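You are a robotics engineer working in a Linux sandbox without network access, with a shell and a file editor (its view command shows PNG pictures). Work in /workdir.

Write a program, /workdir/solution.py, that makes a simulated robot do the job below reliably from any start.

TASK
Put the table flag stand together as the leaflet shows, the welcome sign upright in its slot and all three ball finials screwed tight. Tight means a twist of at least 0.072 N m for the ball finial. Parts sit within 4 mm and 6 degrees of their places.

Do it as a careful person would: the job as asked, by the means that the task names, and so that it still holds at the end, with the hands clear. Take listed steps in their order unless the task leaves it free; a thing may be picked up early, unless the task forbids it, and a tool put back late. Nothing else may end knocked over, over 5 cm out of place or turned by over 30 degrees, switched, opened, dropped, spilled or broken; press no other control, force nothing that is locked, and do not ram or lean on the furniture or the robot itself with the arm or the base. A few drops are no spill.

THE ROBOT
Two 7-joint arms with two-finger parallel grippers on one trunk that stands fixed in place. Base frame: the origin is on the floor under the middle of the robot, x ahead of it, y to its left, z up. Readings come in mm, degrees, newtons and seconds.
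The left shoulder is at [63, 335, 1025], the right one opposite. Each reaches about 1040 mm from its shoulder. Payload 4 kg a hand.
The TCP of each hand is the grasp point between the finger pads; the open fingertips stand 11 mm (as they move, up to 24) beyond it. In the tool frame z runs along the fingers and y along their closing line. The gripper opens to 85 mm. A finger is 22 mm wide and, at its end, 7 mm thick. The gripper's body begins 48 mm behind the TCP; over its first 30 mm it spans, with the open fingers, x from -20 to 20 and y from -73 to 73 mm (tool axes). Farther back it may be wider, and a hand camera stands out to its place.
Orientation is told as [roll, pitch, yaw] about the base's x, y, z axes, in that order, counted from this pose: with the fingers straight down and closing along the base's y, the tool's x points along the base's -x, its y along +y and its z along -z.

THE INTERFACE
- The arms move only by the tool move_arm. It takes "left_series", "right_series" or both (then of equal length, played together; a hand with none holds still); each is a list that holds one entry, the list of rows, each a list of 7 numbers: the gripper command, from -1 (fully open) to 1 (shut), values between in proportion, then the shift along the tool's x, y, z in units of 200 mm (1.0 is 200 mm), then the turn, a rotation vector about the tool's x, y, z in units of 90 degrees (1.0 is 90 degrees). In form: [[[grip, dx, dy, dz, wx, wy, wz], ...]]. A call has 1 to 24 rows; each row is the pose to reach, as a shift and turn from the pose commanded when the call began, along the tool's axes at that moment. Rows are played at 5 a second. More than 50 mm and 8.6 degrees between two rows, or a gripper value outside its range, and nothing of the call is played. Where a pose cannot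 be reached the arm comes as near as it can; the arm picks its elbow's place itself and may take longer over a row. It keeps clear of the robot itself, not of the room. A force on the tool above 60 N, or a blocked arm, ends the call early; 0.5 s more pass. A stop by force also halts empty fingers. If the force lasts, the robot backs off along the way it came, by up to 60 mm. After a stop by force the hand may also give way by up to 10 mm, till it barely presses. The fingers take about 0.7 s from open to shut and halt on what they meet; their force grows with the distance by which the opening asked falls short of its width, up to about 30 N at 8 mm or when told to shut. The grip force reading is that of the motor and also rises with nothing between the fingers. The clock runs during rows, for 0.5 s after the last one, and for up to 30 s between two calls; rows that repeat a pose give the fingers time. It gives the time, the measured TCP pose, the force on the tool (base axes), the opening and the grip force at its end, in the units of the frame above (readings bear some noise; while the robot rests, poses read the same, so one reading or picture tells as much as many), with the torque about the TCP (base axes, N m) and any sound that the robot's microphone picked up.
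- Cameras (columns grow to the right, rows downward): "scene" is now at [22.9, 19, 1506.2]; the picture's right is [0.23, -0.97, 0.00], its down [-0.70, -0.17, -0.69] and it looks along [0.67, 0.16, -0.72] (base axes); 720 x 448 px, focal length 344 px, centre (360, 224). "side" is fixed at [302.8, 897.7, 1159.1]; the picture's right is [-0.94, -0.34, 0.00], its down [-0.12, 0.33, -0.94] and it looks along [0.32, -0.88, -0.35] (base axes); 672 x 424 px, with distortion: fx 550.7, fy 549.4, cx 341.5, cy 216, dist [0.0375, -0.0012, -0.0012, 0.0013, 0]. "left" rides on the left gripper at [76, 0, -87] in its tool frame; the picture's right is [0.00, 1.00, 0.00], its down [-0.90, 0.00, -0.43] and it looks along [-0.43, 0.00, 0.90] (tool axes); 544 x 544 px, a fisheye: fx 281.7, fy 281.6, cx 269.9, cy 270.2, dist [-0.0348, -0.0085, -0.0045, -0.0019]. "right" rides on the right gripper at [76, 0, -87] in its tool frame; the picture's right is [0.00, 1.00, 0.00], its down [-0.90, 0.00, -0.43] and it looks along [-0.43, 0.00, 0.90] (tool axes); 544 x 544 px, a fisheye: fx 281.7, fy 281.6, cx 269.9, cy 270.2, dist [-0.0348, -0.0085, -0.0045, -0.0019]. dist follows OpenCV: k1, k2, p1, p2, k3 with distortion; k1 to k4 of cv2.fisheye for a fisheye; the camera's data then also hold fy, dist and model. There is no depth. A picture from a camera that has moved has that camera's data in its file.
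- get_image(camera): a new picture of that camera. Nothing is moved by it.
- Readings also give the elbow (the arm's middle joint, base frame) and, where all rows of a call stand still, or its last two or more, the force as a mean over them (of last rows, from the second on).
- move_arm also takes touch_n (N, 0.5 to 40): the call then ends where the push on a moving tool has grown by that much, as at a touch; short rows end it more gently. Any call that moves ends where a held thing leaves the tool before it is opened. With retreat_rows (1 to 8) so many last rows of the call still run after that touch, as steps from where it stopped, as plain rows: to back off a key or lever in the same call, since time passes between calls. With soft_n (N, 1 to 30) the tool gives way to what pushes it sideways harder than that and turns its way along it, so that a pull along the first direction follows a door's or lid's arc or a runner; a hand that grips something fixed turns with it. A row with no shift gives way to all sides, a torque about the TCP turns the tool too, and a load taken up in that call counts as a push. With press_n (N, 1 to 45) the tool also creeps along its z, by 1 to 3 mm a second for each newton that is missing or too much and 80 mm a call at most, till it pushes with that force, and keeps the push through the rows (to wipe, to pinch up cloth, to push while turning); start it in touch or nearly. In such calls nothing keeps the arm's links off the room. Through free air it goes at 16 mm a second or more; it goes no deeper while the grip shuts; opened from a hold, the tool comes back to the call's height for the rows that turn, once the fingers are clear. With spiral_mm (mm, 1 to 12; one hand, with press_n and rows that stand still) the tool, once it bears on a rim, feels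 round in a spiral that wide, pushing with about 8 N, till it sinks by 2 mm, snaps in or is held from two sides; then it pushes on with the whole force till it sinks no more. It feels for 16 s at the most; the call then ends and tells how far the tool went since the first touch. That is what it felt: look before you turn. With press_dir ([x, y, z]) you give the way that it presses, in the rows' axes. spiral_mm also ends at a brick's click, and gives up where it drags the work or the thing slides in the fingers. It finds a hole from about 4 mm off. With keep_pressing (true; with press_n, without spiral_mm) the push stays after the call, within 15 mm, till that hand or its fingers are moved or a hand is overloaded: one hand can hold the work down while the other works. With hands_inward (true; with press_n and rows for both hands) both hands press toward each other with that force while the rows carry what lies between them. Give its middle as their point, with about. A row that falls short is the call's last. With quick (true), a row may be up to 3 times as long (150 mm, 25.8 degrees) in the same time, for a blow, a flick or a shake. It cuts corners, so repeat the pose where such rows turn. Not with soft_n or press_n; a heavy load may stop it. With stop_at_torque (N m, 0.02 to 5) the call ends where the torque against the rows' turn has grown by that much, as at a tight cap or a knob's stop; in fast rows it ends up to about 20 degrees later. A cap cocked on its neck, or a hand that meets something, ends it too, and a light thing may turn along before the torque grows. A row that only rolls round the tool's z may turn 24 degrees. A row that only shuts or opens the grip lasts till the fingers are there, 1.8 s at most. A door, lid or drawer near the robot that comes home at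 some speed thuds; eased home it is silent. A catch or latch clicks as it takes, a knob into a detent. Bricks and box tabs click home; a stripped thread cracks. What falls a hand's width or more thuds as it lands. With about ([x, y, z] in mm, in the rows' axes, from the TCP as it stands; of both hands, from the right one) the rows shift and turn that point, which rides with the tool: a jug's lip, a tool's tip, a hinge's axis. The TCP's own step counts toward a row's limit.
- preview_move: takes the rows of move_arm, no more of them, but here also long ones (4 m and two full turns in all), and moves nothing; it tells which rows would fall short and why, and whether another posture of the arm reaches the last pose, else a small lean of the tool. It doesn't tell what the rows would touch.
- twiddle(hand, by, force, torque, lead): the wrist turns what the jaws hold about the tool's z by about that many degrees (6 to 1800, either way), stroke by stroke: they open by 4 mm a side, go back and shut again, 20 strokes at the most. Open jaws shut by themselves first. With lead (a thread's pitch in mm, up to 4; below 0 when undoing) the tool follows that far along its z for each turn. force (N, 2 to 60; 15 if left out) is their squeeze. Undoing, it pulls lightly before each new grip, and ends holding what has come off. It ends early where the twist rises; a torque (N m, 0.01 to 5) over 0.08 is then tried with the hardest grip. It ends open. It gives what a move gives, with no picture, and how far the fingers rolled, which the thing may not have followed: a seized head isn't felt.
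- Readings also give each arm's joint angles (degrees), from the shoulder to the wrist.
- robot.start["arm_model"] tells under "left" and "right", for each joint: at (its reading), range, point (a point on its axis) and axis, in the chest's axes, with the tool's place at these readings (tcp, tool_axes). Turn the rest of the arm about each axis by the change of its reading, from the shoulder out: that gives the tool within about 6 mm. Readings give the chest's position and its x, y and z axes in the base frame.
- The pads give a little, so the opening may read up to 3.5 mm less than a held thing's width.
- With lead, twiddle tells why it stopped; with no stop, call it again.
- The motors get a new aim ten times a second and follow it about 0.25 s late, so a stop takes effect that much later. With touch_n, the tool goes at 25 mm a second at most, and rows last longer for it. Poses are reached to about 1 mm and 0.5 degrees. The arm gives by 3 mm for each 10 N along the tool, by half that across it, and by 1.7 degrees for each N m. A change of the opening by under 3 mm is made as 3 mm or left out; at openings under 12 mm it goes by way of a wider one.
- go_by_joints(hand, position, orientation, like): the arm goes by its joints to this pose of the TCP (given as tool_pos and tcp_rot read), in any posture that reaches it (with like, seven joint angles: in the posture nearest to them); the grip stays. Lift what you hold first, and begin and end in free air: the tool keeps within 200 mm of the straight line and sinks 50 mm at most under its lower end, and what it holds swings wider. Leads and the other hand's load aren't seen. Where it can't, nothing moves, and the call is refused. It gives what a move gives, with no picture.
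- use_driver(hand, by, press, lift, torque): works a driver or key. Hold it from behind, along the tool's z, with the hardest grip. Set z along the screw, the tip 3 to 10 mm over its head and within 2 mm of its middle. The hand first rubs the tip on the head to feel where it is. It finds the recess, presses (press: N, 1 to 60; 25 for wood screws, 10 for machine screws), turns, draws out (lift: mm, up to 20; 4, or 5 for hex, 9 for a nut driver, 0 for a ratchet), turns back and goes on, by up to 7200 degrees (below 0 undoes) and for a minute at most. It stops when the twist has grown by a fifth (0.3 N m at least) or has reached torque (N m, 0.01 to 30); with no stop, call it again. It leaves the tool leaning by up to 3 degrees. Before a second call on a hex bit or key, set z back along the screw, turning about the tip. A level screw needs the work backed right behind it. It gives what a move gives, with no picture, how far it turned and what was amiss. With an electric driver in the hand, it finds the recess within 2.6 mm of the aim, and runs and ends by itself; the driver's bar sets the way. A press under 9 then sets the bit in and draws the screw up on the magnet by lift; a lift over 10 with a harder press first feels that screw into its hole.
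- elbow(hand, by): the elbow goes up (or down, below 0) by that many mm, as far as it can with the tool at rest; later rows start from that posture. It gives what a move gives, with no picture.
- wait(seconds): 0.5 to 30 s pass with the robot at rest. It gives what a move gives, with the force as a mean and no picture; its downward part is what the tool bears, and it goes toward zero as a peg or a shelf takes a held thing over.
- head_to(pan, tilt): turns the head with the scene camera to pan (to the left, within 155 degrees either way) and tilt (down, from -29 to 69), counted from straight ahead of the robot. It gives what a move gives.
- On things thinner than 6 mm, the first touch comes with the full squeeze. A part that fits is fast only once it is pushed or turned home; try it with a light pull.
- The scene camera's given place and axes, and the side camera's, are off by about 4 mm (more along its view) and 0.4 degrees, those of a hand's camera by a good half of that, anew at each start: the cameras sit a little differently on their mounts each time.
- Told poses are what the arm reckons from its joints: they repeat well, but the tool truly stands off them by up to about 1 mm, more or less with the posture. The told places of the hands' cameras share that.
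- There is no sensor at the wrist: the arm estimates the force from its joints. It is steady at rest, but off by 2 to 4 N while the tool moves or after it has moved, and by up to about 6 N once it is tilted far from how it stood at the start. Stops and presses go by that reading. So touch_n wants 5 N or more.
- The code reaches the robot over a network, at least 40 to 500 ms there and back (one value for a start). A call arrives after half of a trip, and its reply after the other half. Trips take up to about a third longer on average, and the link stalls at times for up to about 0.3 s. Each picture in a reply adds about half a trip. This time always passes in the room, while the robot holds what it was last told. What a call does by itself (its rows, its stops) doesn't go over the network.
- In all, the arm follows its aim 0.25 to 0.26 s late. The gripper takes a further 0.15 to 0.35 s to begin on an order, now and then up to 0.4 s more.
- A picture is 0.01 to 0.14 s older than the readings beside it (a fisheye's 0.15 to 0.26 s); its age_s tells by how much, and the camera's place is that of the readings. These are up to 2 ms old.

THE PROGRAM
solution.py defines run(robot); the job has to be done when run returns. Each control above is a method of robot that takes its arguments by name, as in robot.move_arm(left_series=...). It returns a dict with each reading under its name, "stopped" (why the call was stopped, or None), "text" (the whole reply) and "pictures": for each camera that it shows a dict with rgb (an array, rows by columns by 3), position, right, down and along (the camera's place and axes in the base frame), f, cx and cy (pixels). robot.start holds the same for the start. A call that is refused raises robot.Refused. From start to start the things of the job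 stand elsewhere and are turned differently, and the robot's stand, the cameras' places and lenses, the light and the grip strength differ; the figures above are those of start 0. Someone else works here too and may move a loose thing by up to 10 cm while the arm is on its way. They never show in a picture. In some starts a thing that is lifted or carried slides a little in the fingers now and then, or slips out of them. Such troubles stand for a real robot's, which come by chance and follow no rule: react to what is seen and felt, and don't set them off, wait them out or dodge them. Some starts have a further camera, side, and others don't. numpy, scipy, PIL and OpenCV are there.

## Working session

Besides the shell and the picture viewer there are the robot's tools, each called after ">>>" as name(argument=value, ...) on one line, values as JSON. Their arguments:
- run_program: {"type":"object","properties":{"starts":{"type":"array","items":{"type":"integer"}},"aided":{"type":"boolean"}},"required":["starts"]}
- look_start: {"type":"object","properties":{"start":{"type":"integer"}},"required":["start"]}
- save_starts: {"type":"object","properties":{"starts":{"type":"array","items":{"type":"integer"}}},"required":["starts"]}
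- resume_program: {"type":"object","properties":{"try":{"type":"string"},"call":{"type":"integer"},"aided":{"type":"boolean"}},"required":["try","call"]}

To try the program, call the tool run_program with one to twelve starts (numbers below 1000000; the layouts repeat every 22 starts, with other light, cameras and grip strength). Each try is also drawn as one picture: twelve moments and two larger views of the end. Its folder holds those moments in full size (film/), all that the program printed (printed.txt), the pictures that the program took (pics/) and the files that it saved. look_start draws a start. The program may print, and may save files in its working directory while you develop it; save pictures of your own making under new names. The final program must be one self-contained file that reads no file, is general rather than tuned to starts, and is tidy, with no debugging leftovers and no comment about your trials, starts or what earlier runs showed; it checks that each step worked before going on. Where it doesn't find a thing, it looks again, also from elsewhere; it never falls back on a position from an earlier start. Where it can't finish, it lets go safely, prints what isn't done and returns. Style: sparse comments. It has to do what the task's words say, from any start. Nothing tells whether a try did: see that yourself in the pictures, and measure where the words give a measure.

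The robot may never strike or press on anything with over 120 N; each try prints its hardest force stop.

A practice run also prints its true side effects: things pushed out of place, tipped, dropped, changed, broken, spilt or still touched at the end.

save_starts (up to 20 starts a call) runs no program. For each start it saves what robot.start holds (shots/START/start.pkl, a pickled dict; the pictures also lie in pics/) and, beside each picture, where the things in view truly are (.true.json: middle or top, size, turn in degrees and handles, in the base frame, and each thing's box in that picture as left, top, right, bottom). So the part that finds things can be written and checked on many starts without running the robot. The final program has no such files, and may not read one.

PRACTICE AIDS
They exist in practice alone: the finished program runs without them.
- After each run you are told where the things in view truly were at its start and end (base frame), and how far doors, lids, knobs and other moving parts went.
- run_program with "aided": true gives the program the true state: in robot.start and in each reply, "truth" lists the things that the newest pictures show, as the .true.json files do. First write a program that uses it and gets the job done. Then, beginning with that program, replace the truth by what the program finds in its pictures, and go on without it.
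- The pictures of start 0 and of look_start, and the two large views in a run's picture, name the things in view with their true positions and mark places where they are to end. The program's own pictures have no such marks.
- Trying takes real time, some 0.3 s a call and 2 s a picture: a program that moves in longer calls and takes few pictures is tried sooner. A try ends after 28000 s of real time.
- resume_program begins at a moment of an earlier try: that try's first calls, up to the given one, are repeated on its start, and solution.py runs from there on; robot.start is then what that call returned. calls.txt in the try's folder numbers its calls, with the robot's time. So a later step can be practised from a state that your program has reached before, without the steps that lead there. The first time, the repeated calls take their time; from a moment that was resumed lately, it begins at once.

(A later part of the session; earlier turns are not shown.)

```bash
cd /workdir/dev; ls; wc -l a_core.py b_boxes.py b_shapes.py c_vision.py d_motion.py e_scene.py f_handling.py g_job.py x_hooks.py x_job.py sim.py; cat build.sh; cat a_core.py b_boxes.py b_shapes.py
```

```text
a_core.py
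b_boxes.py
b_shapes.py
base0.py
build.sh
c_vision.py
collect.py
core.py
d_motion.py
e_scene.py
exp.py
f_handling.py
g_job.py
lay.py
lib.py
mont.py
old27
show.py
sim.py
stats.py
t1.py
t_tmp.py
tcal.py
tchk.py
tdims.py
tdraw.py
tplan.py
trect.py
tsearch.py
util.py
x_hooks.py
x_job.py
x_survey.py
   183 a_core.py
   105 b_boxes.py
   206 b_shapes.py
   349 c_vision.py
   196 d_motion.py
   262 e_scene.py
   320 f_handling.py
   341 g_job.py
    38 x_hooks.py
    76 x_job.py
   160 sim.py
  2236 total
cd /workdir/dev; cat a_core.py b_boxes.py b_shapes.py c_vision.py d_motion.py e_scene.py f_handling.py g_job.py > ../solution.py
if [ "$1" != clean ]; then cat x_hooks.py x_job.py $1 >> ../solution.py; fi
cd /tmp; python -c "exec(open(\"/workdir/solution.py\").read())"
import copy
import itertools
from collections import namedtuple

import cv2
import numpy as np
from scipy.spatial.transform import Rotation

HANDS = ("left", "right")
X, Y, Z = np.eye(3)
DOWN = np.diag([-1.0, 1.0, -1.0])


# ---------------------------------------------------------------- geometry

def vec(*v):
    return np.array(v, float)


def norm(v):
    return float(np.linalg.norm(v))


def unit(v):
    v = np.asarray(v, float)
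    return v / (np.linalg.norm(v, axis=-1, keepdims=True) + 1e-12)


def rot(axis, degrees):
    return Rotation.from_rotvec(unit(axis) * np.radians(degrees)).as_matrix()


def rotvec(R):
    return Rotation.from_matrix(R).as_rotvec(degrees=True)


def from_rotvec(w):
    return Rotation.from_rotvec(np.array(w, float), degrees=True).as_matrix()


def angle(a, b):
    return float(np.degrees(np.arccos(np.clip(unit(a) @ unit(b), -1, 1))))


def heading(v):
    return float(np.degrees(np.arctan2(v[1], v[0])))


def level(degrees):
    return vec(np.cos(np.radians(degrees)), np.sin(np.radians(degrees)), 0)


def wrap(degrees):
    return (degrees + 180) % 360 - 180


def frame(z, x):
    z = unit(z)
    x = unit(x - (x @ z) * z)
    return np.column_stack([x, np.cross(z, x), z])


def pose(p=(0, 0, 0), R=np.eye(3)):
    T = np.eye(4)
    T[:3, :3], T[:3, 3] = R, p
    return T


def inv(T):
    return pose(-T[:3, :3].T @ T[:3, 3], T[:3, :3].T)


def apply(T, points):
    return np.asarray(points, float) @ T[:3, :3].T + T[:3, 3]


def shifted(T, d):
    out = np.array(T)
    out[..., :3, 3] += d
    return out


def backed(T, distance):
    return shifted(T, -distance * T[..., :3, 2])


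def turned(T, R, about):
    return pose(about + R @ (T[:3, 3] - about), R @ T[:3, :3])


def swing(a, b):
    """The shortest turn that takes direction a to b."""
    return rot(np.cross(a, b), angle(a, b))


def blend(A, B, t):
    w = rotvec(A[:3, :3].T @ B[:3, :3])
    return pose(A[:3, 3] + t * (B[:3, 3] - A[:3, 3]), A[:3, :3] @ from_rotvec(t * w))


def gap(A, B):
    return norm(A[:3, 3] - B[:3, 3]), norm(rotvec(A[:3, :3].T @ B[:3, :3]))


def tool_down(camera_heading, lean=0.0, lean_heading=None):
    """Tool axes with the fingers down; a lean swings them toward lean_heading."""
    R = frame(-Z, level(camera_heading))
    way = level(camera_heading if lean_heading is None else lean_heading)
    return rot(np.cross(way, Z), lean) @ R


# -------------------------------------------------------------- kinematics

def spin(axis, q):
    K = np.cross(np.eye(3), axis)
    q = np.radians(q)[:, None, None]
    return np.eye(3) + np.sin(q) * K + (1 - np.cos(q)) * (K @ K)


class Chain:
    def __init__(self, model, chest):
        P, A = np.array(model["point"], float), unit(model["axis"])
        tcp, axes = np.array(model["tcp"], float), np.array(model["tool_axes"], float)
        for i, q in enumerate(model["at"]):
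            R = rot(A[i], -q)
            P[i + 1:] = (P[i + 1:] - P[i]) @ R.T + P[i]
            A[i + 1:] = A[i + 1:] @ R.T
            tcp, axes = R @ (tcp - P[i]) + P[i], axes @ R.T
        self.points, self.axes = P + chest, np.round(A)
        self.tcp, self.tool = tcp + chest, np.round(axes.T)
        self.low, self.high = np.array(model["range"], float).T
        self.sign = self.axes.sum(1)
        self.shoulder = vec(*self.points[0, :2], self.points[1, 2])
        self.upper, self.fore, self.hand = np.diff([*self.points[1::2, 2], self.tcp[2]])

    def forward(self, q):
        n = len(q)
        R, p = np.tile(np.eye(3), (n, 1, 1)), np.tile(self.points[0], (n, 1))
        joints, axes = np.empty((n, 7, 3)), np.empty((n, 7, 3))
        for i, link in enumerate(np.diff([*self.points, self.tcp], axis=0)):
            joints[:, i], axes[:, i] = p, R @ self.axes[i]
            R = R @ spin(self.axes[i], q[:, i])
            p = p + R @ link
        return p, R @ self.tool, joints, axes

    def refine(self, q, T, rounds=6):
        for i in range(rounds + 1):
            p, R, joints, axes = self.forward(q)
            turn = 0.5 * np.cross(R, T[..., :3, :3], axis=-2).sum(-1)
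            err = np.concatenate([T[..., :3, 3] - p, 300 * turn], 1)
            if i < rounds:
                J = np.concatenate([np.cross(axes, p[:, None] - joints), 300 * axes], 2)
                step = J @ np.linalg.solve(J.transpose(0, 2, 1) @ J + 30 * np.eye(6), err[..., None])
                q = np.clip(q + np.clip(np.degrees(step[..., 0]), -15, 15), self.low, self.high)
        return q, np.linalg.norm(err, axis=1)

    def margin(self, q):
        return np.minimum(q - self.low, self.high - q).min(-1)

    def postures(self, T):
        """Joint angles that reach T, over the elbow's swing and both wrist branches."""
        reach = T[:3, 3] - self.hand * T[:3, 2] - self.shoulder
        d = norm(reach)
        if not 330 < d < self.upper + self.fore - 4:
            return np.empty((0, 7))
        F = frame(reach, Z)
        along = (d * d + self.upper ** 2 - self.fore ** 2) / (2 * d)
        around = np.radians(np.arange(-100, 101, 10.0))[:, None]
        elbow = along * F[:, 2] + np.sqrt(self.upper ** 2 - along ** 2) * (
            np.cos(around) * F[:, 0] + np.sin(around) * F[:, 1])
        q, R = [], np.eye(3)
        for link in (elbow, reach - elbow, np.tile(T[:3, 2], (len(elbow), 1))):
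            v = unit((link[:, None] @ R)[:, 0])
            q += [np.degrees(np.arctan2(v[:, 1], v[:, 0])), np.degrees(np.arccos(v[:, 2]))]
            R = R @ spin(Z, q[-2]) @ spin(Y, q[-1])
        x = (T[:3, :3] @ self.tool.T)[:, 0] @ R
        q = np.column_stack(q + [np.degrees(np.arctan2(x[:, 1], x[:, 0]))])
        q = wrap(np.vstack([q, q * [1, 1, 1, 1, 1, -1, 1] + [0, 0, 0, 0, 180, 0, 180]]) * self.sign)
        q = q[self.margin(q) > 0]
        if len(q):
            q, err = self.refine(q, T, 4)
            q = q[(err < 1) & (self.margin(q) > 3)]
        return q


# ------------------------------------------------------------------- boxes

NOTHING = np.empty((0, 4, 4))


def box(x, y, z):
    """An oriented box: a pose whose last row holds the half sizes."""
    low, high = np.sort(np.array([x, y, z], float)).T
    B = pose((low + high) / 2)
    B[3, :3] = (high - low) / 2
    return B


def placed(T, boxes):
    out = np.array(boxes, float).reshape(-1, 4, 4)
    out[:, :3] = T[:3, :3] @ out[:, :3]
    out[:, :3, 3] += T[:3, 3]
    return out


def grid(*axes):
    return np.stack(np.meshgrid(*axes, indexing="ij"), -1).reshape(-1, len(axes))


def beads(boxes):
    """Spheres (x, y, z, radius) that fill the boxes."""
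    out = [np.empty((0, 4))]
    for B in boxes:
        radius = B[3, :3].min()
        room = B[3, :3] - radius
        counts = np.ceil(2 * room / max(1.3 * radius, 6) - 0.05).astype(int) + 1
        P = apply(B, grid(*[np.linspace(-r, r, n) for r, n in zip(room, counts)]))
        out.append(np.column_stack([P, np.full(len(P), radius)]))
    return np.vstack(out)


def carried(T, spheres):
    """The spheres, or points, at each of the poses T."""
    P = spheres[:, :3] @ T[:, :3, :3].transpose(0, 2, 1) + T[:, None, :3, 3]
    return np.concatenate([P, np.broadcast_to(spheres[:, 3:], (*P.shape[:2], spheres.shape[1] - 3))], 2)


def dots(points):
    return np.concatenate([points, 0 * points[..., :1]], -1)


def clearance(spheres, boxes, enough=40.0):
    """Least distance to the boxes for each row of spheres; below 0 inside one."""
    S = spheres.reshape(-1, 4)
    least = np.full(len(S), float(enough))
    for B in boxes:
        reach = np.abs(B[:3, :3]) @ B[3, :3] + enough
        near = np.flatnonzero(np.abs(S[:, 2] - B[2, 3]) < reach[2] + S[:, 3])
        near = near[(np.abs(S[near, :2] - B[:2, 3]) < reach[:2] + S[near, 3:]).all(1)]
        out = np.abs((S[near, :3] - B[:3, 3]) @ B[:3, :3]) - B[3, :3]
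        d = np.linalg.norm(np.maximum(out, 0), axis=1) + np.minimum(out.max(1), 0)
        least[near] = np.minimum(least[near], d - S[near, 3])
    return least.reshape(spheres.shape[:2]).min(1, initial=enough)


def hidden(eye, points, boxes, slack=0.3):
    """Which of the points lie behind a box as seen from eye."""
    R, half = boxes[:, :3, :3], boxes[:, None, 3, :3]
    origin = (eye - boxes[:, None, :3, 3]) @ R
    way = (points - eye) @ R + 1e-9
    a, b = (-half - origin) / way, (half - origin) / way
    enter, leave = np.minimum(a, b).max(2), np.maximum(a, b).min(2)
    end = 1 - slack / np.linalg.norm(points - eye, axis=1)
    return ((enter < leave) & (enter > 0) & (enter < end)).any(0)


def fingertip(opening):
    """How far the fingers end beyond the TCP."""
    return np.sqrt(57.15 ** 2 - (opening / 2 - 4.9) ** 2) - 32.05


def hand_boxes(opening):
    inner, tip = opening / 2, fingertip(opening)
    outer = 63 + 0.13 * opening
    fingers = [((-11, 11), (inner, inner + 7), (tip - 37, tip)),
               ((-11, 11), (inner, inner + 13), (tip - 44, tip - 6)),
               ((-19, 19), (inner + 2, inner + 31), (tip - 68, tip - 42)),
               ((-19, 19), (inner + 8, (inner + 31 + outer) / 2), (tip - 82, tip - 55)),
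               ((-19, 19), (25, outer), (-78 - 0.15 * opening, -52))]
    return np.array([box(x, side * np.array(y), z) for x, y, z in fingers for side in (1, -1)] + [
        box((-20, 20), (-42, 42), (-104, -48)), box((-38, 38), (-38, 38), (-225, -98)),
        box((-47, 47), (-47, 47), (-356, -190)), box((-58, -28), (-20, 20), (-121, -81)),
        box((35, 79), (-46, 46), (-170, -134)), box((35, 68), (-6, 6), (-124, -103)),
        box((65, 99), (-16, 16), (-116, -82))])


def finger_beads(opening):
    boxes = hand_boxes(opening)[:4]
    corners = [apply(B, grid((-1, 1), (-1, 1), (1,)) * B[3, :3]) for B in boxes]
    return np.vstack([beads(boxes), dots(np.vstack(corners))])


def palm_beads(opening):
    return beads(hand_boxes(opening)[4:])


def hand_beads(opening):
    return np.vstack([finger_beads(opening), palm_beads(opening)])


# ------------------------------------------------------------------ shapes

TABLE = 740.0
UPRIGHT = np.eye(3)
ROLLS = range(0, 360, 15)


def block(x, y, z):
    return grid(x, y, z).astype(float)


def drum(radius, z, x=0.0, y=0.0):
    ring = radius * np.array([level(a) for a in range(0, 360, 12)])
    return np.vstack([ring + (x, y, height) for height in z])


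def ball(radius, z):
    return np.vstack([drum(radius * np.cos(a), [z + radius * np.sin(a)]) for a in np.linspace(-1.5, 1.5, 17)])


def diamond(half_x, half_z, y):
    return vec((-half_x, 0, 0), (0, 0, half_z), (half_x, 0, 0), (0, 0, -half_z)) + (36, y, 0)


class Shape:
    """Convex solids and flat marks for the edge fit, coloured probes for the search.

    rests lists the ways it can stand or lie, as (axes, height of the origin over the table);
    play is how far it may be off such a rest, in mm and degrees. Edges under floor lie in shadow.
    """

    def __init__(self, solids, probes=(), rests=(), marks=(), play=(0.5, 0.1), floor=-np.inf):
        self.solids, self.probes, self.rests, self.marks = solids, probes, rests, marks
        self.play, self.floor = play, floor
        self.boxes = np.array([box(*zip(V.min(0), V.max(0))) for _, V in solids])
        self.corners = np.vstack([V for _, V in solids])
        self.middle = (self.corners.min(0) + self.corners.max(0)) / 2
        self.grasps = []


class Grasps:
    """Ways to pinch a shape at one width, each given as (point, closing line, approach, depth, cost).

    The fingertips end depth past the point; bite is the least that they must reach below it
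    where a surface is in their way. The hand camera is best on the side that camera points to.
    With a slew, the fingers come in that many degrees askew and turn the thing as they shut.
    """

    def __init__(self, shape, width, opening, ways, camera, bite=6.0, shut=0.0, slews=()):
        self.width, self.opening, self.bite, self.shut, self.slew = width, opening, bite, shut, 0.0
        rows = [(pose(point - (fingertip(width) - depth) * unit(z), frame(z, side * np.cross(y, z))), depth, cost)
                for point, y, z, depth, cost in ways for side in (1, -1)]
        T, depth, cost = map(np.array, zip(*rows))
        free = clearance(carried(np.linalg.inv(T), beads(shape.boxes)), hand_boxes(width + 2), 2) > -1
        self.T, self.depth, self.cost = T[free], depth[free], (cost - T[:, :3, 0] @ camera)[free]
        shape.grasps.append(self)
        for slew, side in grid(slews, (1, -1)):
            askew = copy.copy(self)
            askew.slew, askew.opening = side * slew, opening + 0.5 * slew
            shape.grasps.append(askew)


def around_axis(heights, slopes, best):
    return [(height * Z, level(roll + 90), rot(level(roll + 90), -slope) @ -Z, 11, abs(slope - best) / 30)
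            for height in heights for slope in slopes for roll in ROLLS]


def base_shape():
    return Shape(
        [("white", block((-120, 120), (-37.5, 37.5), (0, 8))), ("white", block((-120, 120), (-9.5, 37.5), (8, 30))),
         ("brass", block((-53.2, 53.2), (-29.8, -19.6), (8, 16)))],
        [("white", grid((-112, -60, -30, 30, 60, 112), (-3, 31), (30,))),
         ("white", grid((-110, -75, 75, 110), (-31,), (8,))),
         ("-white", np.vstack([grid((-135, 135), (-25, 0, 25), (15,)), grid((-100, 0, 100), (-50, 55), (15,))])),
         ("brass", grid((-40, 0, 40), (-29, -21), (15,)))],
        [(UPRIGHT, 0)],
        [("crease", block((-120, 120), y, (z,))) for y, z in (((-37.8, -9.5), 8), ((-9.5, 37.4), 30))]
        + [("dark", drum(4.7, [30.0], *hole[:2])) for hole in HOLES], floor=1)


def sign_shape():
    shape = Shape(
        [("blue", block((-49.7, 49.7), (-1.9, 1.9), (0, 36)))],
        [("blue", np.vstack([grid(np.linspace(-46, 46, 7), (0,), (29, 34)), grid((-47, 47), (0,), (12, 21))])),
         ("-blue", np.vstack([grid((-57, 57), (0,), (12, 30)), grid((-35, 0, 35), (-9, 9), (44,))]))],
        [(UPRIGHT, 8), (rot(X, 90), 2)], play=(1, 1))
    Grasps(shape, 4, 12, [(vec(x, 0, z), Y, rot(Y, lean) @ -Z, 7, abs(x) / 25 + abs(lean) / 40 + z / 4)
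                          for x in (-40, -20, 0, 20, 40) for z in (26, 30, 34) for lean in range(-75, 76, 15)], 0 * Z)
    return shape


def mast_shape(extra):
    steps = [(8.9, 21, 25), (6, 25, 75 + extra), (3.4, 75 + extra, 127 + extra), (2.35, 127 + extra, 137 + extra)]
    pin = np.vstack([drum(3.9, [0]), drum(4.7, (1, 21))])
    shape = Shape([("brass", pin)] + [("brass", drum(r, z)) for r, *z in steps],
                  [("brass", grid((0,), (0,), np.linspace(24, 130 + extra, 14))),
                   ("-brass", grid((0,), (0,), (150 + extra, 160 + extra, 170 + extra)))],
                  [(UPRIGHT, 7), (rot(Y, 94), 10)], play=(1, 1.5))
    Grasps(shape, 12, 26, around_axis([58], (35, 45, 60, 75, 90, 105), 45), -1.5 * Z, bite=5)
    return shape


def finial_shape():
    shape = Shape(
        [("brass", drum(7, (0, 8))), ("brass", drum(8.4, (8, 13.4))), ("brass", ball(8.9, BALL))],
        [("brass", np.vstack([grid((0,), (-4, 4), (2, 8)), grid((0,), (-6.5, 0, 6.5), (13, 21)), [(0, 0, 27)]])),
         ("-brass", np.vstack([grid((0,), (-10, 10), (1, 5)), grid((0,), (-13, 13), (21,)), [(0, 0, -6), (0, 0, 35)]]))],
        [(rot(Y, 88), 8)], play=(0.7, 3))
    Grasps(shape, 18, 28, around_axis([BALL], (45, 60, 75, 90, 105, 120, 135), 60), -Z, slews=(15, 30))
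    return shape


def flag_shape(colour, mark):
    halves = [np.array([(x, y, s * z) for x, z in ((6, 0), (66, 0), (77.6, 27.5), (6, 27.5)) for y in (-0.8, 0.8)])
              for s in (1, -1)]
    cloth = (colour, np.vstack([grid((0, 14, 58), (0,), (-22, 0, 22)), grid((36, 70), (0,), (-23, 23)),
                                grid((0,), (-5, 5), (-22, 22))]))
    emblem = (mark, diamond(10.5, 12, 0))
    around = ("-" + colour, np.vstack([grid((-13,), (0,), (-15, 15)), grid((15, 65), (0,), (-35, 35)), [(76, 0, 0)]]))
    shape = Shape([(colour, drum(7, (-27.5, 27.5)))] + [(colour, half) for half in halves],
                  [emblem, cloth, around] if colour == "white" else [cloth, emblem, around],
                  [(UPRIGHT, 27.5), (UPRIGHT, 41.5), (rot(Y, 4.7) @ rot(X, 90), 7), (rot(X, 90), 17)],
                  [(c, diamond(*size, y)) for c, size in ((mark, (14.3, 16.4)), ("-" + mark, (6.2, 7.1)))
                   for y in (-0.85, 0.85)], play=(5, 10))
    both = (1, -1)
    Grasps(shape, 1.6, 16, [(vec(x, 0, 17 * s), Y, rot(Y, lean) @ Z * -s, 9, x / 30 + abs(lean) / 40)
                            for x in (23, 30, 44) for s in both for lean in range(-75, 76, 15)],
           -0.7 * X, slews=(15, 30))
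    Grasps(shape, 55, 63, [(vec(x, 0, 0), Z, rot(Z, lean) @ Y * s, 8, x / 10 + abs(lean) / 12)
                           for x in (21, 26, 32, 40) for s in both for lean in range(-50, 51, 10)],
           -0.7 * X, bite=2.8, shut=47, slews=(15,))
    Grasps(shape, 14, 20, [(vec(0, 0, z), rot(Z, s * tilt) @ X, rot(Z, s * tilt) @ rot(X, lean) @ Y * -s,
                            (tilt / 8 - 11 * abs(np.sin(np.radians(lean)))) / np.cos(np.radians(lean)),
                            7 + abs(lean) / 15 + abs(tilt - 20) / 10 + abs(z) / 15)
                           for z in (-12, 0, 12) for s in both for tilt in (15, 20, 30, 45)
                           for lean in range(-30, 31, 15)], 0 * Z, bite=1.5, slews=(15,))
    return shape


def flag_holder_shape():
    inside = np.vstack([grid((-47, 47), np.linspace(-95, 95, 5), (14,)), grid((-24, 0, 24), (-95, 95), (14,))])
    outside = inside + 13 * np.sign(inside) * (np.abs(inside) == (47, 95, -1))
    pegs = [("peg", drum(3, (14, 42), -34, y)) for y in (-70, 0, 70)]
    return Shape([("board", block((-52.5, 52.5), (-100, 100), (0, 14))), *pegs],
                 [("board", inside), ("-board", outside)], [(UPRIGHT, 0)])


def leaflet_shape():
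    R = rot(X, -25)
    shape = Shape([("white", block((-210, 210), (0, 2), (0, 294)) @ R.T)],
                  [("white", np.vstack([grid(np.linspace(-200, 200, 9), (0,), (6, 20)),
                                        grid((-203, 203), (0,), (50, 90, 130))]) @ R.T),
                   ("-white", np.vstack([grid((-222, 222), (0,), (10, 50, 90)) @ R.T,
                                         grid(np.linspace(-200, 200, 7), (-12,), (0,))]))],
                  [(UPRIGHT, 0)], play=(0.5, 0.5))
    shape.boxes = placed(pose(R=R), box((-210, 210), (0, 250), (0, 294)))
    return shape


HOLES = [vec(x, 14.1, 30) for x in (-90, 0, 90)]
SLOT = vec(0, -24.7, 16)
BALL = 21.0
# Under the mast's top: the middle of the flag's sleeve, and the foot of a finial that is set on
SLEEVE, ENGAGED = 34.5, 2.0
THREAD, PITCH = 5.0, 0.8
BASE, SIGN, FINIAL, LEAFLET = base_shape(), sign_shape(), finial_shape(), leaflet_shape()
SHORT_MAST, TALL_MAST, FLAG_HOLDER = mast_shape(0), mast_shape(35), flag_holder_shape()
PINK_FLAG, RED_FLAG, WHITE_FLAG = flag_shape("pink", "white"), flag_shape("red", "white"), flag_shape("white", "blue")
SIGN_HOLDER = Shape([("board", block((-60, 60), (-18, 18), (0, 8))), ("board", block((-55, 55), (-7, 7), (8, 16)))])
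MAST_HOLDER = Shape([("board", block((-100, 100), (-35, 35), (0, 28)))])


class Part:
    """A thing on the table, or riding on a host: another part or a hand."""

    def __init__(self, name, shape, T=None):
        self.name, self.shape, self.host, self.local = name, shape, None, T

    @property
    def T(self):
        return self.host.T @ self.local if self.host else self.local

    @T.setter
    def T(self, T):
        self.local = inv(self.host.T) @ T if self.host else T

    def rides_on(self, other):
        return self is other or isinstance(self.host, Part) and self.host.rides_on(other)

    def hand_to(self, host):
        T, self.host = self.T, host
        self.T = T

    @property
    def boxes(self):
        return NOTHING if self.local is None else placed(self.T, self.shape.boxes)

    @property
    def middle(self):
        return apply(self.T, self.shape.middle)


def top_of(mast):
    return mast.shape.corners[:, 2].max()
```

```bash
cd /workdir/dev; cat c_vision.py
```

```text
# ------------------------------------------------------------------ vision

AREA = vec((470, -430), (1000, 640))
# log(red / green) and log(green / blue), counted from those of the table's wood
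HUES = {"wood": (0.01, 0.05), "white": (-0.14, -0.18), "brass": (0.15, 0.58), "red": (0.75, -0.06),
        "pink": (0.28, -0.33), "blue": (-0.46, -0.5)}


def ramp(v, low, high):
    return np.clip((v - low) / (high - low), 0, 1)


def in_area(P):
    return ((P[..., :2] > AREA[0]) & (P[..., :2] < AREA[1])).all(-1)


class Picture:
    """A hand camera's picture; blockers are the robot's own boxes in it."""

    def __init__(self, data, tool, blockers):
        self.tool, self.blockers, self.told = tool, blockers, vec(*data["position"])
        self.eye, self.axes = self.told, np.column_stack([data[k] for k in ("right", "down", "along")])
        self.f, self.centre, self.dist = data["f"], vec(data["cx"], data["cy"]), data["dist"]
        self.rgb = cv2.GaussianBlur(np.float32(data["rgb"]), (0, 0), 0.7)
        r, g, b = np.log(self.rgb + 6).transpose(2, 0, 1)
        self.tones = np.dstack([r - g, g - b, g])
        self.pixels = grid(np.arange(2, self.rgb.shape[0], 4), np.arange(2, self.rgb.shape[1], 4))[:, ::-1]
        self.rays = self.ray(self.pixels)
        self.open = np.linalg.norm(self.pixels - self.centre, axis=1) < 1.02 * self.f
        self.maps = {}
        self.mask(blockers)

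    def mask(self, boxes):
        """Counts the pixels that show these boxes as unseen."""
        self.open = self.open & ~hidden(self.eye, self.eye + 2000 * self.rays, boxes)
        self.free = np.kron(self.open.reshape(self.rgb.shape[0] // 4, -1), np.ones((4, 4), bool))
        self.free[[0, -1]] = self.free[:, [0, -1]] = False
        return self

    def bend(self, theta):
        return theta * (1 + theta ** 2 * np.polyval(self.dist[::-1], theta ** 2))

    def project(self, P):
        d = (P - self.eye) @ self.axes
        r = np.hypot(d[..., 0], d[..., 1]) + 1e-9
        theta = np.minimum(np.arctan2(r, d[..., 2]), 1.4)
        return self.centre + d[..., :2] * (self.f * self.bend(theta) / r)[..., None]

    def ray(self, uv):
        d = (uv - self.centre) / self.f
        angles = np.linspace(0, 1.4, 100)
        theta = np.interp(np.linalg.norm(d, axis=1), self.bend(angles), angles)[:, None]
        return np.hstack([unit(d) * np.sin(theta), np.cos(theta)]) @ self.axes.T

    def at_height(self, rays, z):
        return self.eye + rays * ((z - self.eye[2]) / np.minimum(rays[:, 2], -1e-3))[:, None]

    def index(self, uv):
        u, v = np.moveaxis(np.clip(np.rint(uv), 0, vec(*self.free.shape[::-1]) - 1).astype(int), -1, 0)
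        return v, u

    def table_tones(self):
        tones = self.tones[self.index(self.pixels[self.open & in_area(self.at_height(self.rays, TABLE))])]
        return tones[np.linalg.norm(tones[:, :2] - np.median(tones[:, :2], 0), axis=1) < 0.08]

    def develop(self, wood, lens_offset):
        self.eye = self.told + self.tool[:3, :3] @ lens_offset
        a, b, light = (self.tones - np.float32(wood)).transpose(2, 0, 1)
        distance = np.array([np.hypot(a - hue[0], b - hue[1]) for hue in HUES.values()])
        weight = np.exp((distance.min(0) - distance) / 0.07)
        maps = dict(zip(HUES, weight / weight.sum(0)))
        maps["white"] *= ramp(light, -0.9, -0.45)
        maps["dark"] = ramp(-light, 0.25, 0.85)
        maps["board"] = cv2.GaussianBlur(maps["wood"] * ramp(light + 3 * b, -0.4, 0.8), (0, 0), 1)
        maps["peg"] = ramp(-light, -0.4, 0.6)
        self.maps = maps

    def shade(self, colour, uv, exact=False):
        image = self.maps[colour.lstrip("-")]
        value = sample(image, uv) if exact else image[self.index(uv)]
        return 1 - value if colour[0] == "-" else value


def sample(image, uv):
    return cv2.remap(image, np.float32(uv), None, cv2.INTER_LINEAR, borderMode=cv2.BORDER_REPLICATE)


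def agreement(colour, P, pictures):
    total, count = 0, 0.3
    for picture in pictures:
        uv = picture.project(P)
        free = picture.free[picture.index(uv)]
        total, count = total + free * picture.shade(colour, uv), count + free
    return total / count


def likeness(shape, poses, pictures):
    """How well the colours at the shape's probes suit each of the poses, from 0 to 1."""
    scores = [agreement(colour, carried(poses, probes), pictures).mean(1) for colour, probes in shape.probes]
    return scores[0] ** 0.8 * np.prod(np.add(scores[1:], 0.15) / 1.15, 0) ** 0.7


def scatter(shape, poses, sigma, rng):
    """The poses, shaken about the shape's middle by sigma (x, y, z, and turns about them)."""
    noise = rng.normal(0, sigma, (len(poses), 6))
    out = poses.copy()
    out[:, :3, :3] = from_rotvec(noise[:, 3:]) @ poses[:, :3, :3]
    out[:, :3, 3] += noise[:, :3] + (poses[:, :3, :3] - out[:, :3, :3]) @ shape.middle
    return out


def guesses(shape, pictures, scenery, rng, count):
    """Resting poses that put one of the shape's probes where the pictures agree on its colour."""
    colour, probes = shape.probes[0]
    rests = np.array([pose((0, 0, TABLE + z), R) for R, z in shape.rests])
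    T = scatter(shape, rests[rng.integers(len(rests), size=600)], vec(0, 0, *shape.play, shape.play[1], 0) / 2, rng)
    pins = carried(T, probes)[np.arange(len(T)), rng.integers(len(probes), size=len(T))]
    which, spots = [np.empty(0, int)], [np.empty((0, 3))]
    for picture in pictures:
        rays = picture.rays[picture.open & (picture.shade(colour, picture.pixels) > 0.5)]
        if len(rays):
            which.append(rng.integers(len(T), size=3000))
            spots.append(picture.at_height(rays[rng.integers(len(rays), size=3000)], pins[which[-1], 2]))
    which, spots = np.concatenate(which), np.vstack(spots)
    weight = in_area(spots) * agreement(colour, spots, pictures) ** 3 * (clearance(dots(spots[:, None]), scenery, 4) > 3)
    if weight.sum() < 1:
        return NOTHING
    _, cell, crowd = np.unique(np.floor(spots / 20), axis=0, return_inverse=True, return_counts=True)
    weight /= crowd[cell] + 10
    chosen = rng.choice(len(spots), count, p=weight / weight.sum())
    turns = np.tile(np.eye(4), (count, 1, 1))
    turns[:, :3, :3], turns[:, :3, 3] = spin(Z, rng.uniform(0, 360, count)), spots[chosen]
    return turns @ shifted(T[which[chosen]], -pins[which[chosen]])


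def distinct(shape, poses, scores, apart, count):
    """Indices of the best poses that differ from each other by more than apart."""
    marks = carried(poses, shape.probes[0][1][[0, -1]])
    keep, left = [], np.argsort(-scores)
    while len(left) and len(keep) < count:
        keep.append(left[0])
        left = left[np.linalg.norm(marks[left] - marks[left[0]], axis=2).max(1) > apart]
    return keep


def climb(shape, poses, pictures, sigma, rng, count):
    """The count best distinct poses, each improved by shrinking random steps."""
    scores = likeness(shape, poses, pictures)
    for scale, keep in zip((1, 0.8, 0.6, 0.45, 0.3, 0.2, 0.12), (10, 8, 6, 4, 3, 2, 2)):
        best = distinct(shape, poses, scores, 10, keep * count)
        poses = np.repeat(poses[best], 240 // keep, 0)
        poses = scatter(shape, poses, scale * sigma * (np.arange(len(poses)) % (240 // keep) > 0)[:, None], rng)
        scores = likeness(shape, poses, pictures).reshape(len(best), -1)
        poses, scores = poses[scores.argmax(1) + scores.shape[1] * np.arange(len(best))], scores.max(1)
    return poses[distinct(shape, poses, scores, 10, count)]


def outline(shape, eye, spacing):
    """The shape's visible edges as (colour, points, tangents, outward normals) in its own frame."""
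    pieces, cones, out = [*shape.solids, *shape.marks], [], []
    for _, V in pieces:
        W = (V - eye) @ frame(V.mean(0) - eye, vec(0.6, 0.5, 0.4))
        ring = V[cv2.convexHull(np.float32(100 * W[:, :2] / np.maximum(W[:, 2:], 1)), returnPoints=False).ravel()]
        edge = np.roll(ring, -1, 0) - ring
        cones.append((ring, edge, np.cross(edge, unit(ring - eye))))
    for i, ((colour, _), (ring, edge, normal)) in enumerate(zip(pieces, cones)):
        length = np.linalg.norm(normal, axis=1) + 1e-9
        ends = np.cumsum(length)
        at = np.arange(spacing / 2, ends[-1], spacing)
        k = np.searchsorted(ends, at)
        P, N = ring[k] + edge[k] * (1 - (ends[k] - at) / length[k])[:, None], unit(normal[k])
        keep = ~hidden(eye, P, shape.boxes[[c != colour or i >= len(shape.solids) for c, _ in shape.solids]])
        keep &= P[:, 2] > shape.floor
        for j, (c, _) in enumerate(shape.solids):
            if c == colour and j != i:
                keep &= ((P + 0.5 * N - eye) @ cones[j][2].T > 0).any(1)
        if keep.any():
            out.append((colour, P[keep], unit(edge[k][keep]), N[keep]))
    return out


def edges(picture, part, blockers, reach):
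    """Rows of (point, pixels per mm across the edge, pixels to the edge found, its strength)."""
    eye = apply(inv(part.T), picture.eye)
    steps = np.arange(-reach - 2, reach + 2.01, 0.5)
    rows = [np.empty((0, 8))]
    for colour, P, T, N in outline(part.shape, eye, 3.5 * norm(eye - part.shape.middle) / picture.f):
        P, T, N = apply(part.T, P), T @ part.T[:3, :3].T, N @ part.T[:3, :3].T
        uv = picture.project(P)
        seen = picture.free[picture.index(uv)] & ~hidden(picture.eye, P, blockers) & (P[:, 2] > TABLE - 3)
        if not seen.any():
            continue
        P, T, N, uv = P[seen], T[seen], N[seen], uv[seen]
        across = unit((picture.project(P + 0.1 * T) - uv) @ [[0, 1], [-1, 0]])
        gain = 10 * ((picture.project(P + 0.1 * N) - uv) * across).sum(1, keepdims=True)
        line = uv[:, None] + steps[:, None] * (across * np.sign(gain))[:, None]
        rgb, gate = sample(picture.rgb, line), 0.6
        if colour != "crease":
            shade = picture.shade(colour, line, True)
            gate = np.clip(0.3 + shade[:, :-6] - shade[:, 6:], 0, 1)
        contrast = np.linalg.norm(rgb[:, 2:-4] - rgb[:, 4:-2], axis=2) / (rgb.mean((1, 2))[:, None] + 30)
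        response = np.sqrt(contrast) * gate
        k = 1 + (response[:, 1:-1] / (1 + (steps[4:-4] / (1.5 * reach)) ** 2)).argmax(1)
        before, peak, after = (response[np.arange(len(P)), k + d] for d in (-1, 0, 1))
        offset = steps[k + 3] + 0.25 * np.clip((after - before) / (2 * peak - before - after + 1e-6), -1, 1)
        strength = np.minimum(peak / 0.3, 1) * (peak >= np.maximum(before, after))
        rows.append(np.column_stack([P, N * np.abs(gain), offset, strength]))
    return np.vstack(rows)


def fit(parts, priors, pictures, scenery, reaches=(8, 6, 4, 3, 2, 2), play=(0.2, 1.5)):
    """Fits the parts' poses on their hosts to the edges; a prior is (frame, sigma along and about its axes).

    play is how far the first picture's camera, and each other one, may be off its place. Blur may widen or
    narrow an outline, so that is left free too. Returns, for each part and picture, how many edge points
    were in view and how well they matched.
    """
    starts, eyes = [(part.local, part.T) for part in parts], [picture.eye for picture in pictures]
    shape, n = (len(parts), len(pictures)), 6 * len(parts)
    m = n + 3 * len(pictures)
    sigma = np.concatenate([s for _, s in priors] + [[play[j > 0]] * 3 for j in range(len(pictures))]
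                           + [np.full(np.prod(shape), 0.5)]) + 1e-3
    x = np.zeros(len(sigma))
    for reach in reaches:
        found, J = [], []
        for part in parts:
            others = [scenery] + [other.boxes for other in parts if other is not part]
            for j, picture in enumerate(pictures):
                rows = edges(picture, part, np.concatenate(others + [picture.blockers]), reach)
                A = np.zeros((len(rows), len(x)))
                for i, (F, _) in enumerate(priors):
                    if part.rides_on(parts[i]):
                        moment = np.radians(np.cross(rows[:, :3] - apply(F, x[6 * i:6 * i + 3]), rows[:, 3:6]))
                        A[:, 6 * i:6 * i + 6] = np.hstack([rows[:, 3:6] @ F[:3, :3], moment @ F[:3, :3]])
                A[:, n + 3 * j:n + 3 * j + 3] = -rows[:, 3:6]
                A[:, m + len(J)] = 1
                found.append(rows[:, 6:])
                J.append(A)
        J, (offset, strength) = np.vstack(J), np.vstack(found).T
        step = np.zeros(len(x))
        for scale in np.geomspace(reach, reach / 3, 5):
            weight = strength ** 2 / (1 + ((offset - J @ step) / scale) ** 2) ** 2 / 1.5 ** 2
            step = np.linalg.solve((J.T * weight) @ J + np.diag(sigma ** -2), J.T @ (weight * offset) - x / sigma ** 2)
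        x[:m] += step[:m]
        for part, (F, _), (local, T), move in zip(parts, priors, starts, x[:n].reshape(-1, 6)):
            part.local = local @ inv(T) @ F @ pose(move[:3], from_rotvec(move[3:])) @ inv(F) @ T
        for j, picture in enumerate(pictures):
            picture.eye = eyes[j] + x[n + 3 * j:n + 3 * j + 3]
    for picture, eye in zip(pictures, eyes):
        picture.eye = eye
    match = np.split(strength / (1 + (offset - J @ step) ** 4), np.cumsum([len(f) for f in found])[:-1])
    return np.reshape([len(k) for k in match], shape), np.reshape([k.sum() for k in match], shape)


def presence(part, pictures, scenery):
    """The share of the part's unhidden probes that show its colour; 1 if too few are in view."""
    colour, probes = next(group for group in part.shape.probes if group[0] == part.shape.solids[0][0])
    P, shades = apply(part.T, probes), []
    for picture in pictures:
        uv = picture.project(P)
        seen = picture.free[picture.index(uv)] & ~hidden(picture.eye, P, scenery)
        nearby = [picture.shade(colour, uv[seen] + d) for d in grid((-3, 0, 3), (-3, 0, 3))]
        shades += list(np.max(nearby, 0))
    return np.mean(shades) if len(shades) >= 0.7 * len(probes) else 1.0


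def rate(shape, T, pictures, masked, scenery, slack=1.0):
    """Fits a loose part from pose T; gives how well the pictures bear it out, from 0 to 1, and the pose."""
    part = Part("", shape, T)
    near = np.argsort([norm(picture.eye - part.middle) for picture in pictures])[:6]
    prior = pose(part.middle), vec(10, 10, *slack * np.repeat(shape.play, (1, 2)), 15)
    seen, matched = fit([part], [prior], [pictures[i] for i in near], scenery, (5, 3, 2, 2), (0.8, 0.8))
    quality = matched.sum() / (seen.sum() + 15) * likeness(shape, part.T[None], [masked[i] for i in near])[0]
    return np.sqrt(quality) * (clearance(dots(part.middle[None, None]), scenery, 1)[0] > -2), part.T


def search(shape, pictures, scenery, decoys, rng, count=1, slack=1.0, hints=()):
    """Where such parts rest, as (quality, pose), the best first; decoys are known things of their colours."""
    lift, tilt = np.multiply(shape.play, slack)
    masked = [copy.copy(picture).mask(decoys) for picture in pictures]
    poses = guesses(shape, masked, scenery, rng, 5000)
    if len(poses):
        poses = climb(shape, poses, masked, vec(6, 6, lift, tilt, tilt, 12), rng, 2 + 2 * count)
    found, best = [rate(shape, T, pictures, masked, scenery, slack) for T in (*poses, *hints)], []
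    for quality, T in sorted(found, key=lambda f: -f[0]):
        if quality > 0.12 and all(norm(apply(T, shape.middle) - apply(B, shape.middle)) > 15 for _, B in best):
            best.append((quality, T))
    return best


def realigned(part, prior, pictures, scenery, rng):
    """The pose, well beyond the prior's range if need be, whose outline best follows its colour's border."""
    (F, sigma), best, rims = prior, np.zeros(6), []
    for picture in pictures:
        eye = apply(inv(part.T), picture.eye)
        pixel = norm(eye - part.shape.middle) / picture.f
        for colour, P, _, N in outline(part.shape, eye, 5 * pixel):
            seen = ~hidden(picture.eye, apply(part.T, P), np.concatenate([scenery, picture.blockers]))
            if colour != "crease":
                rims.append((picture, colour, P[seen], pixel * N[seen]))
    for scale, width in ((2.5, 4), (1.2, 3), (0.6, 2), (0.3, 1.5)):
        x = np.vstack([best, best + rng.normal(0, scale, (400, 6))])
        moves = np.tile(np.eye(4), (len(x), 1, 1))
        moves[:, :3, 3], moves[:, :3, :3] = x[:, :3] * sigma[:3], from_rotvec(x[:, 3:] * sigma[3:])
        poses, score = F @ moves @ inv(F) @ part.T, -0.1 * (x ** 2).sum(1)
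        for picture, colour, P, N in rims:
            inner, outer = (picture.project(carried(poses, P + side * width * N)) for side in (-1, 1))
            step = picture.shade(colour, inner) - picture.shade(colour, outer)
            score += (step * picture.free[picture.index(inner)]).sum(1)
        best = x[score.argmax()]
    return poses[score.argmax()]


def swivelled(flag, pictures):
    """The flag, turned about its sleeve to where its colours fit best."""
    poses = flag.T @ np.array([pose(R=rot(Z, turn)) for turn in range(0, 360, 4)])
    return poses[likeness(flag.shape, poses, pictures).argmax()]


def track(parts, priors, pictures, scenery, doubted=None, other=None):
    """Fits the parts, and again with the doubted one at another pose, which is kept if it is clearly better."""
    starts = [part.local for part in parts]
    seen, matched = fit(parts, priors, pictures, scenery)
    if doubted:
        first, moved = [part.local for part in parts], [part.rides_on(doubted) for part in parts]
        for part, local in zip(parts, starts):
            part.local = local
        doubted.T = other
        seen_there, matched_there = fit(parts, priors, pictures, scenery, (5, 4, 3, 2, 2))
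        if (matched_there - matched)[moved].sum() > 5 + 0.2 * max(0, (seen_there - seen)[moved].sum()):
            return seen_there, matched_there
        for part, local in zip(parts, first):
            part.local = local
    return seen, matched


def lens_offset(pictures, opening):
    """How far the camera sits off its told place, from where it sees the open fingers' pads."""
    pads = Shape([("dark", vec((-11, 0, 0), (8, 0, 0), (-11, 0, -30)) + (0, side * opening / 2, fingertip(opening)))
                  for side in (1, -1)])
    rows = []
    for picture in map(copy.copy, pictures):
        picture.blockers, picture.free = NOTHING, np.ones_like(picture.free)
        part = Part("", pads, picture.tool)
        _, matched = fit([part], [(picture.tool, vec(5, 5, 5, 0, 0, 0))], [picture], NOTHING, (12, 8, 5, 3, 2, 2))
        rows.append((matched.sum(), *-(inv(picture.tool) @ part.T)[:3, 3]))
    return np.median(sorted(rows)[len(rows) // 3:], 0)[1:]
```

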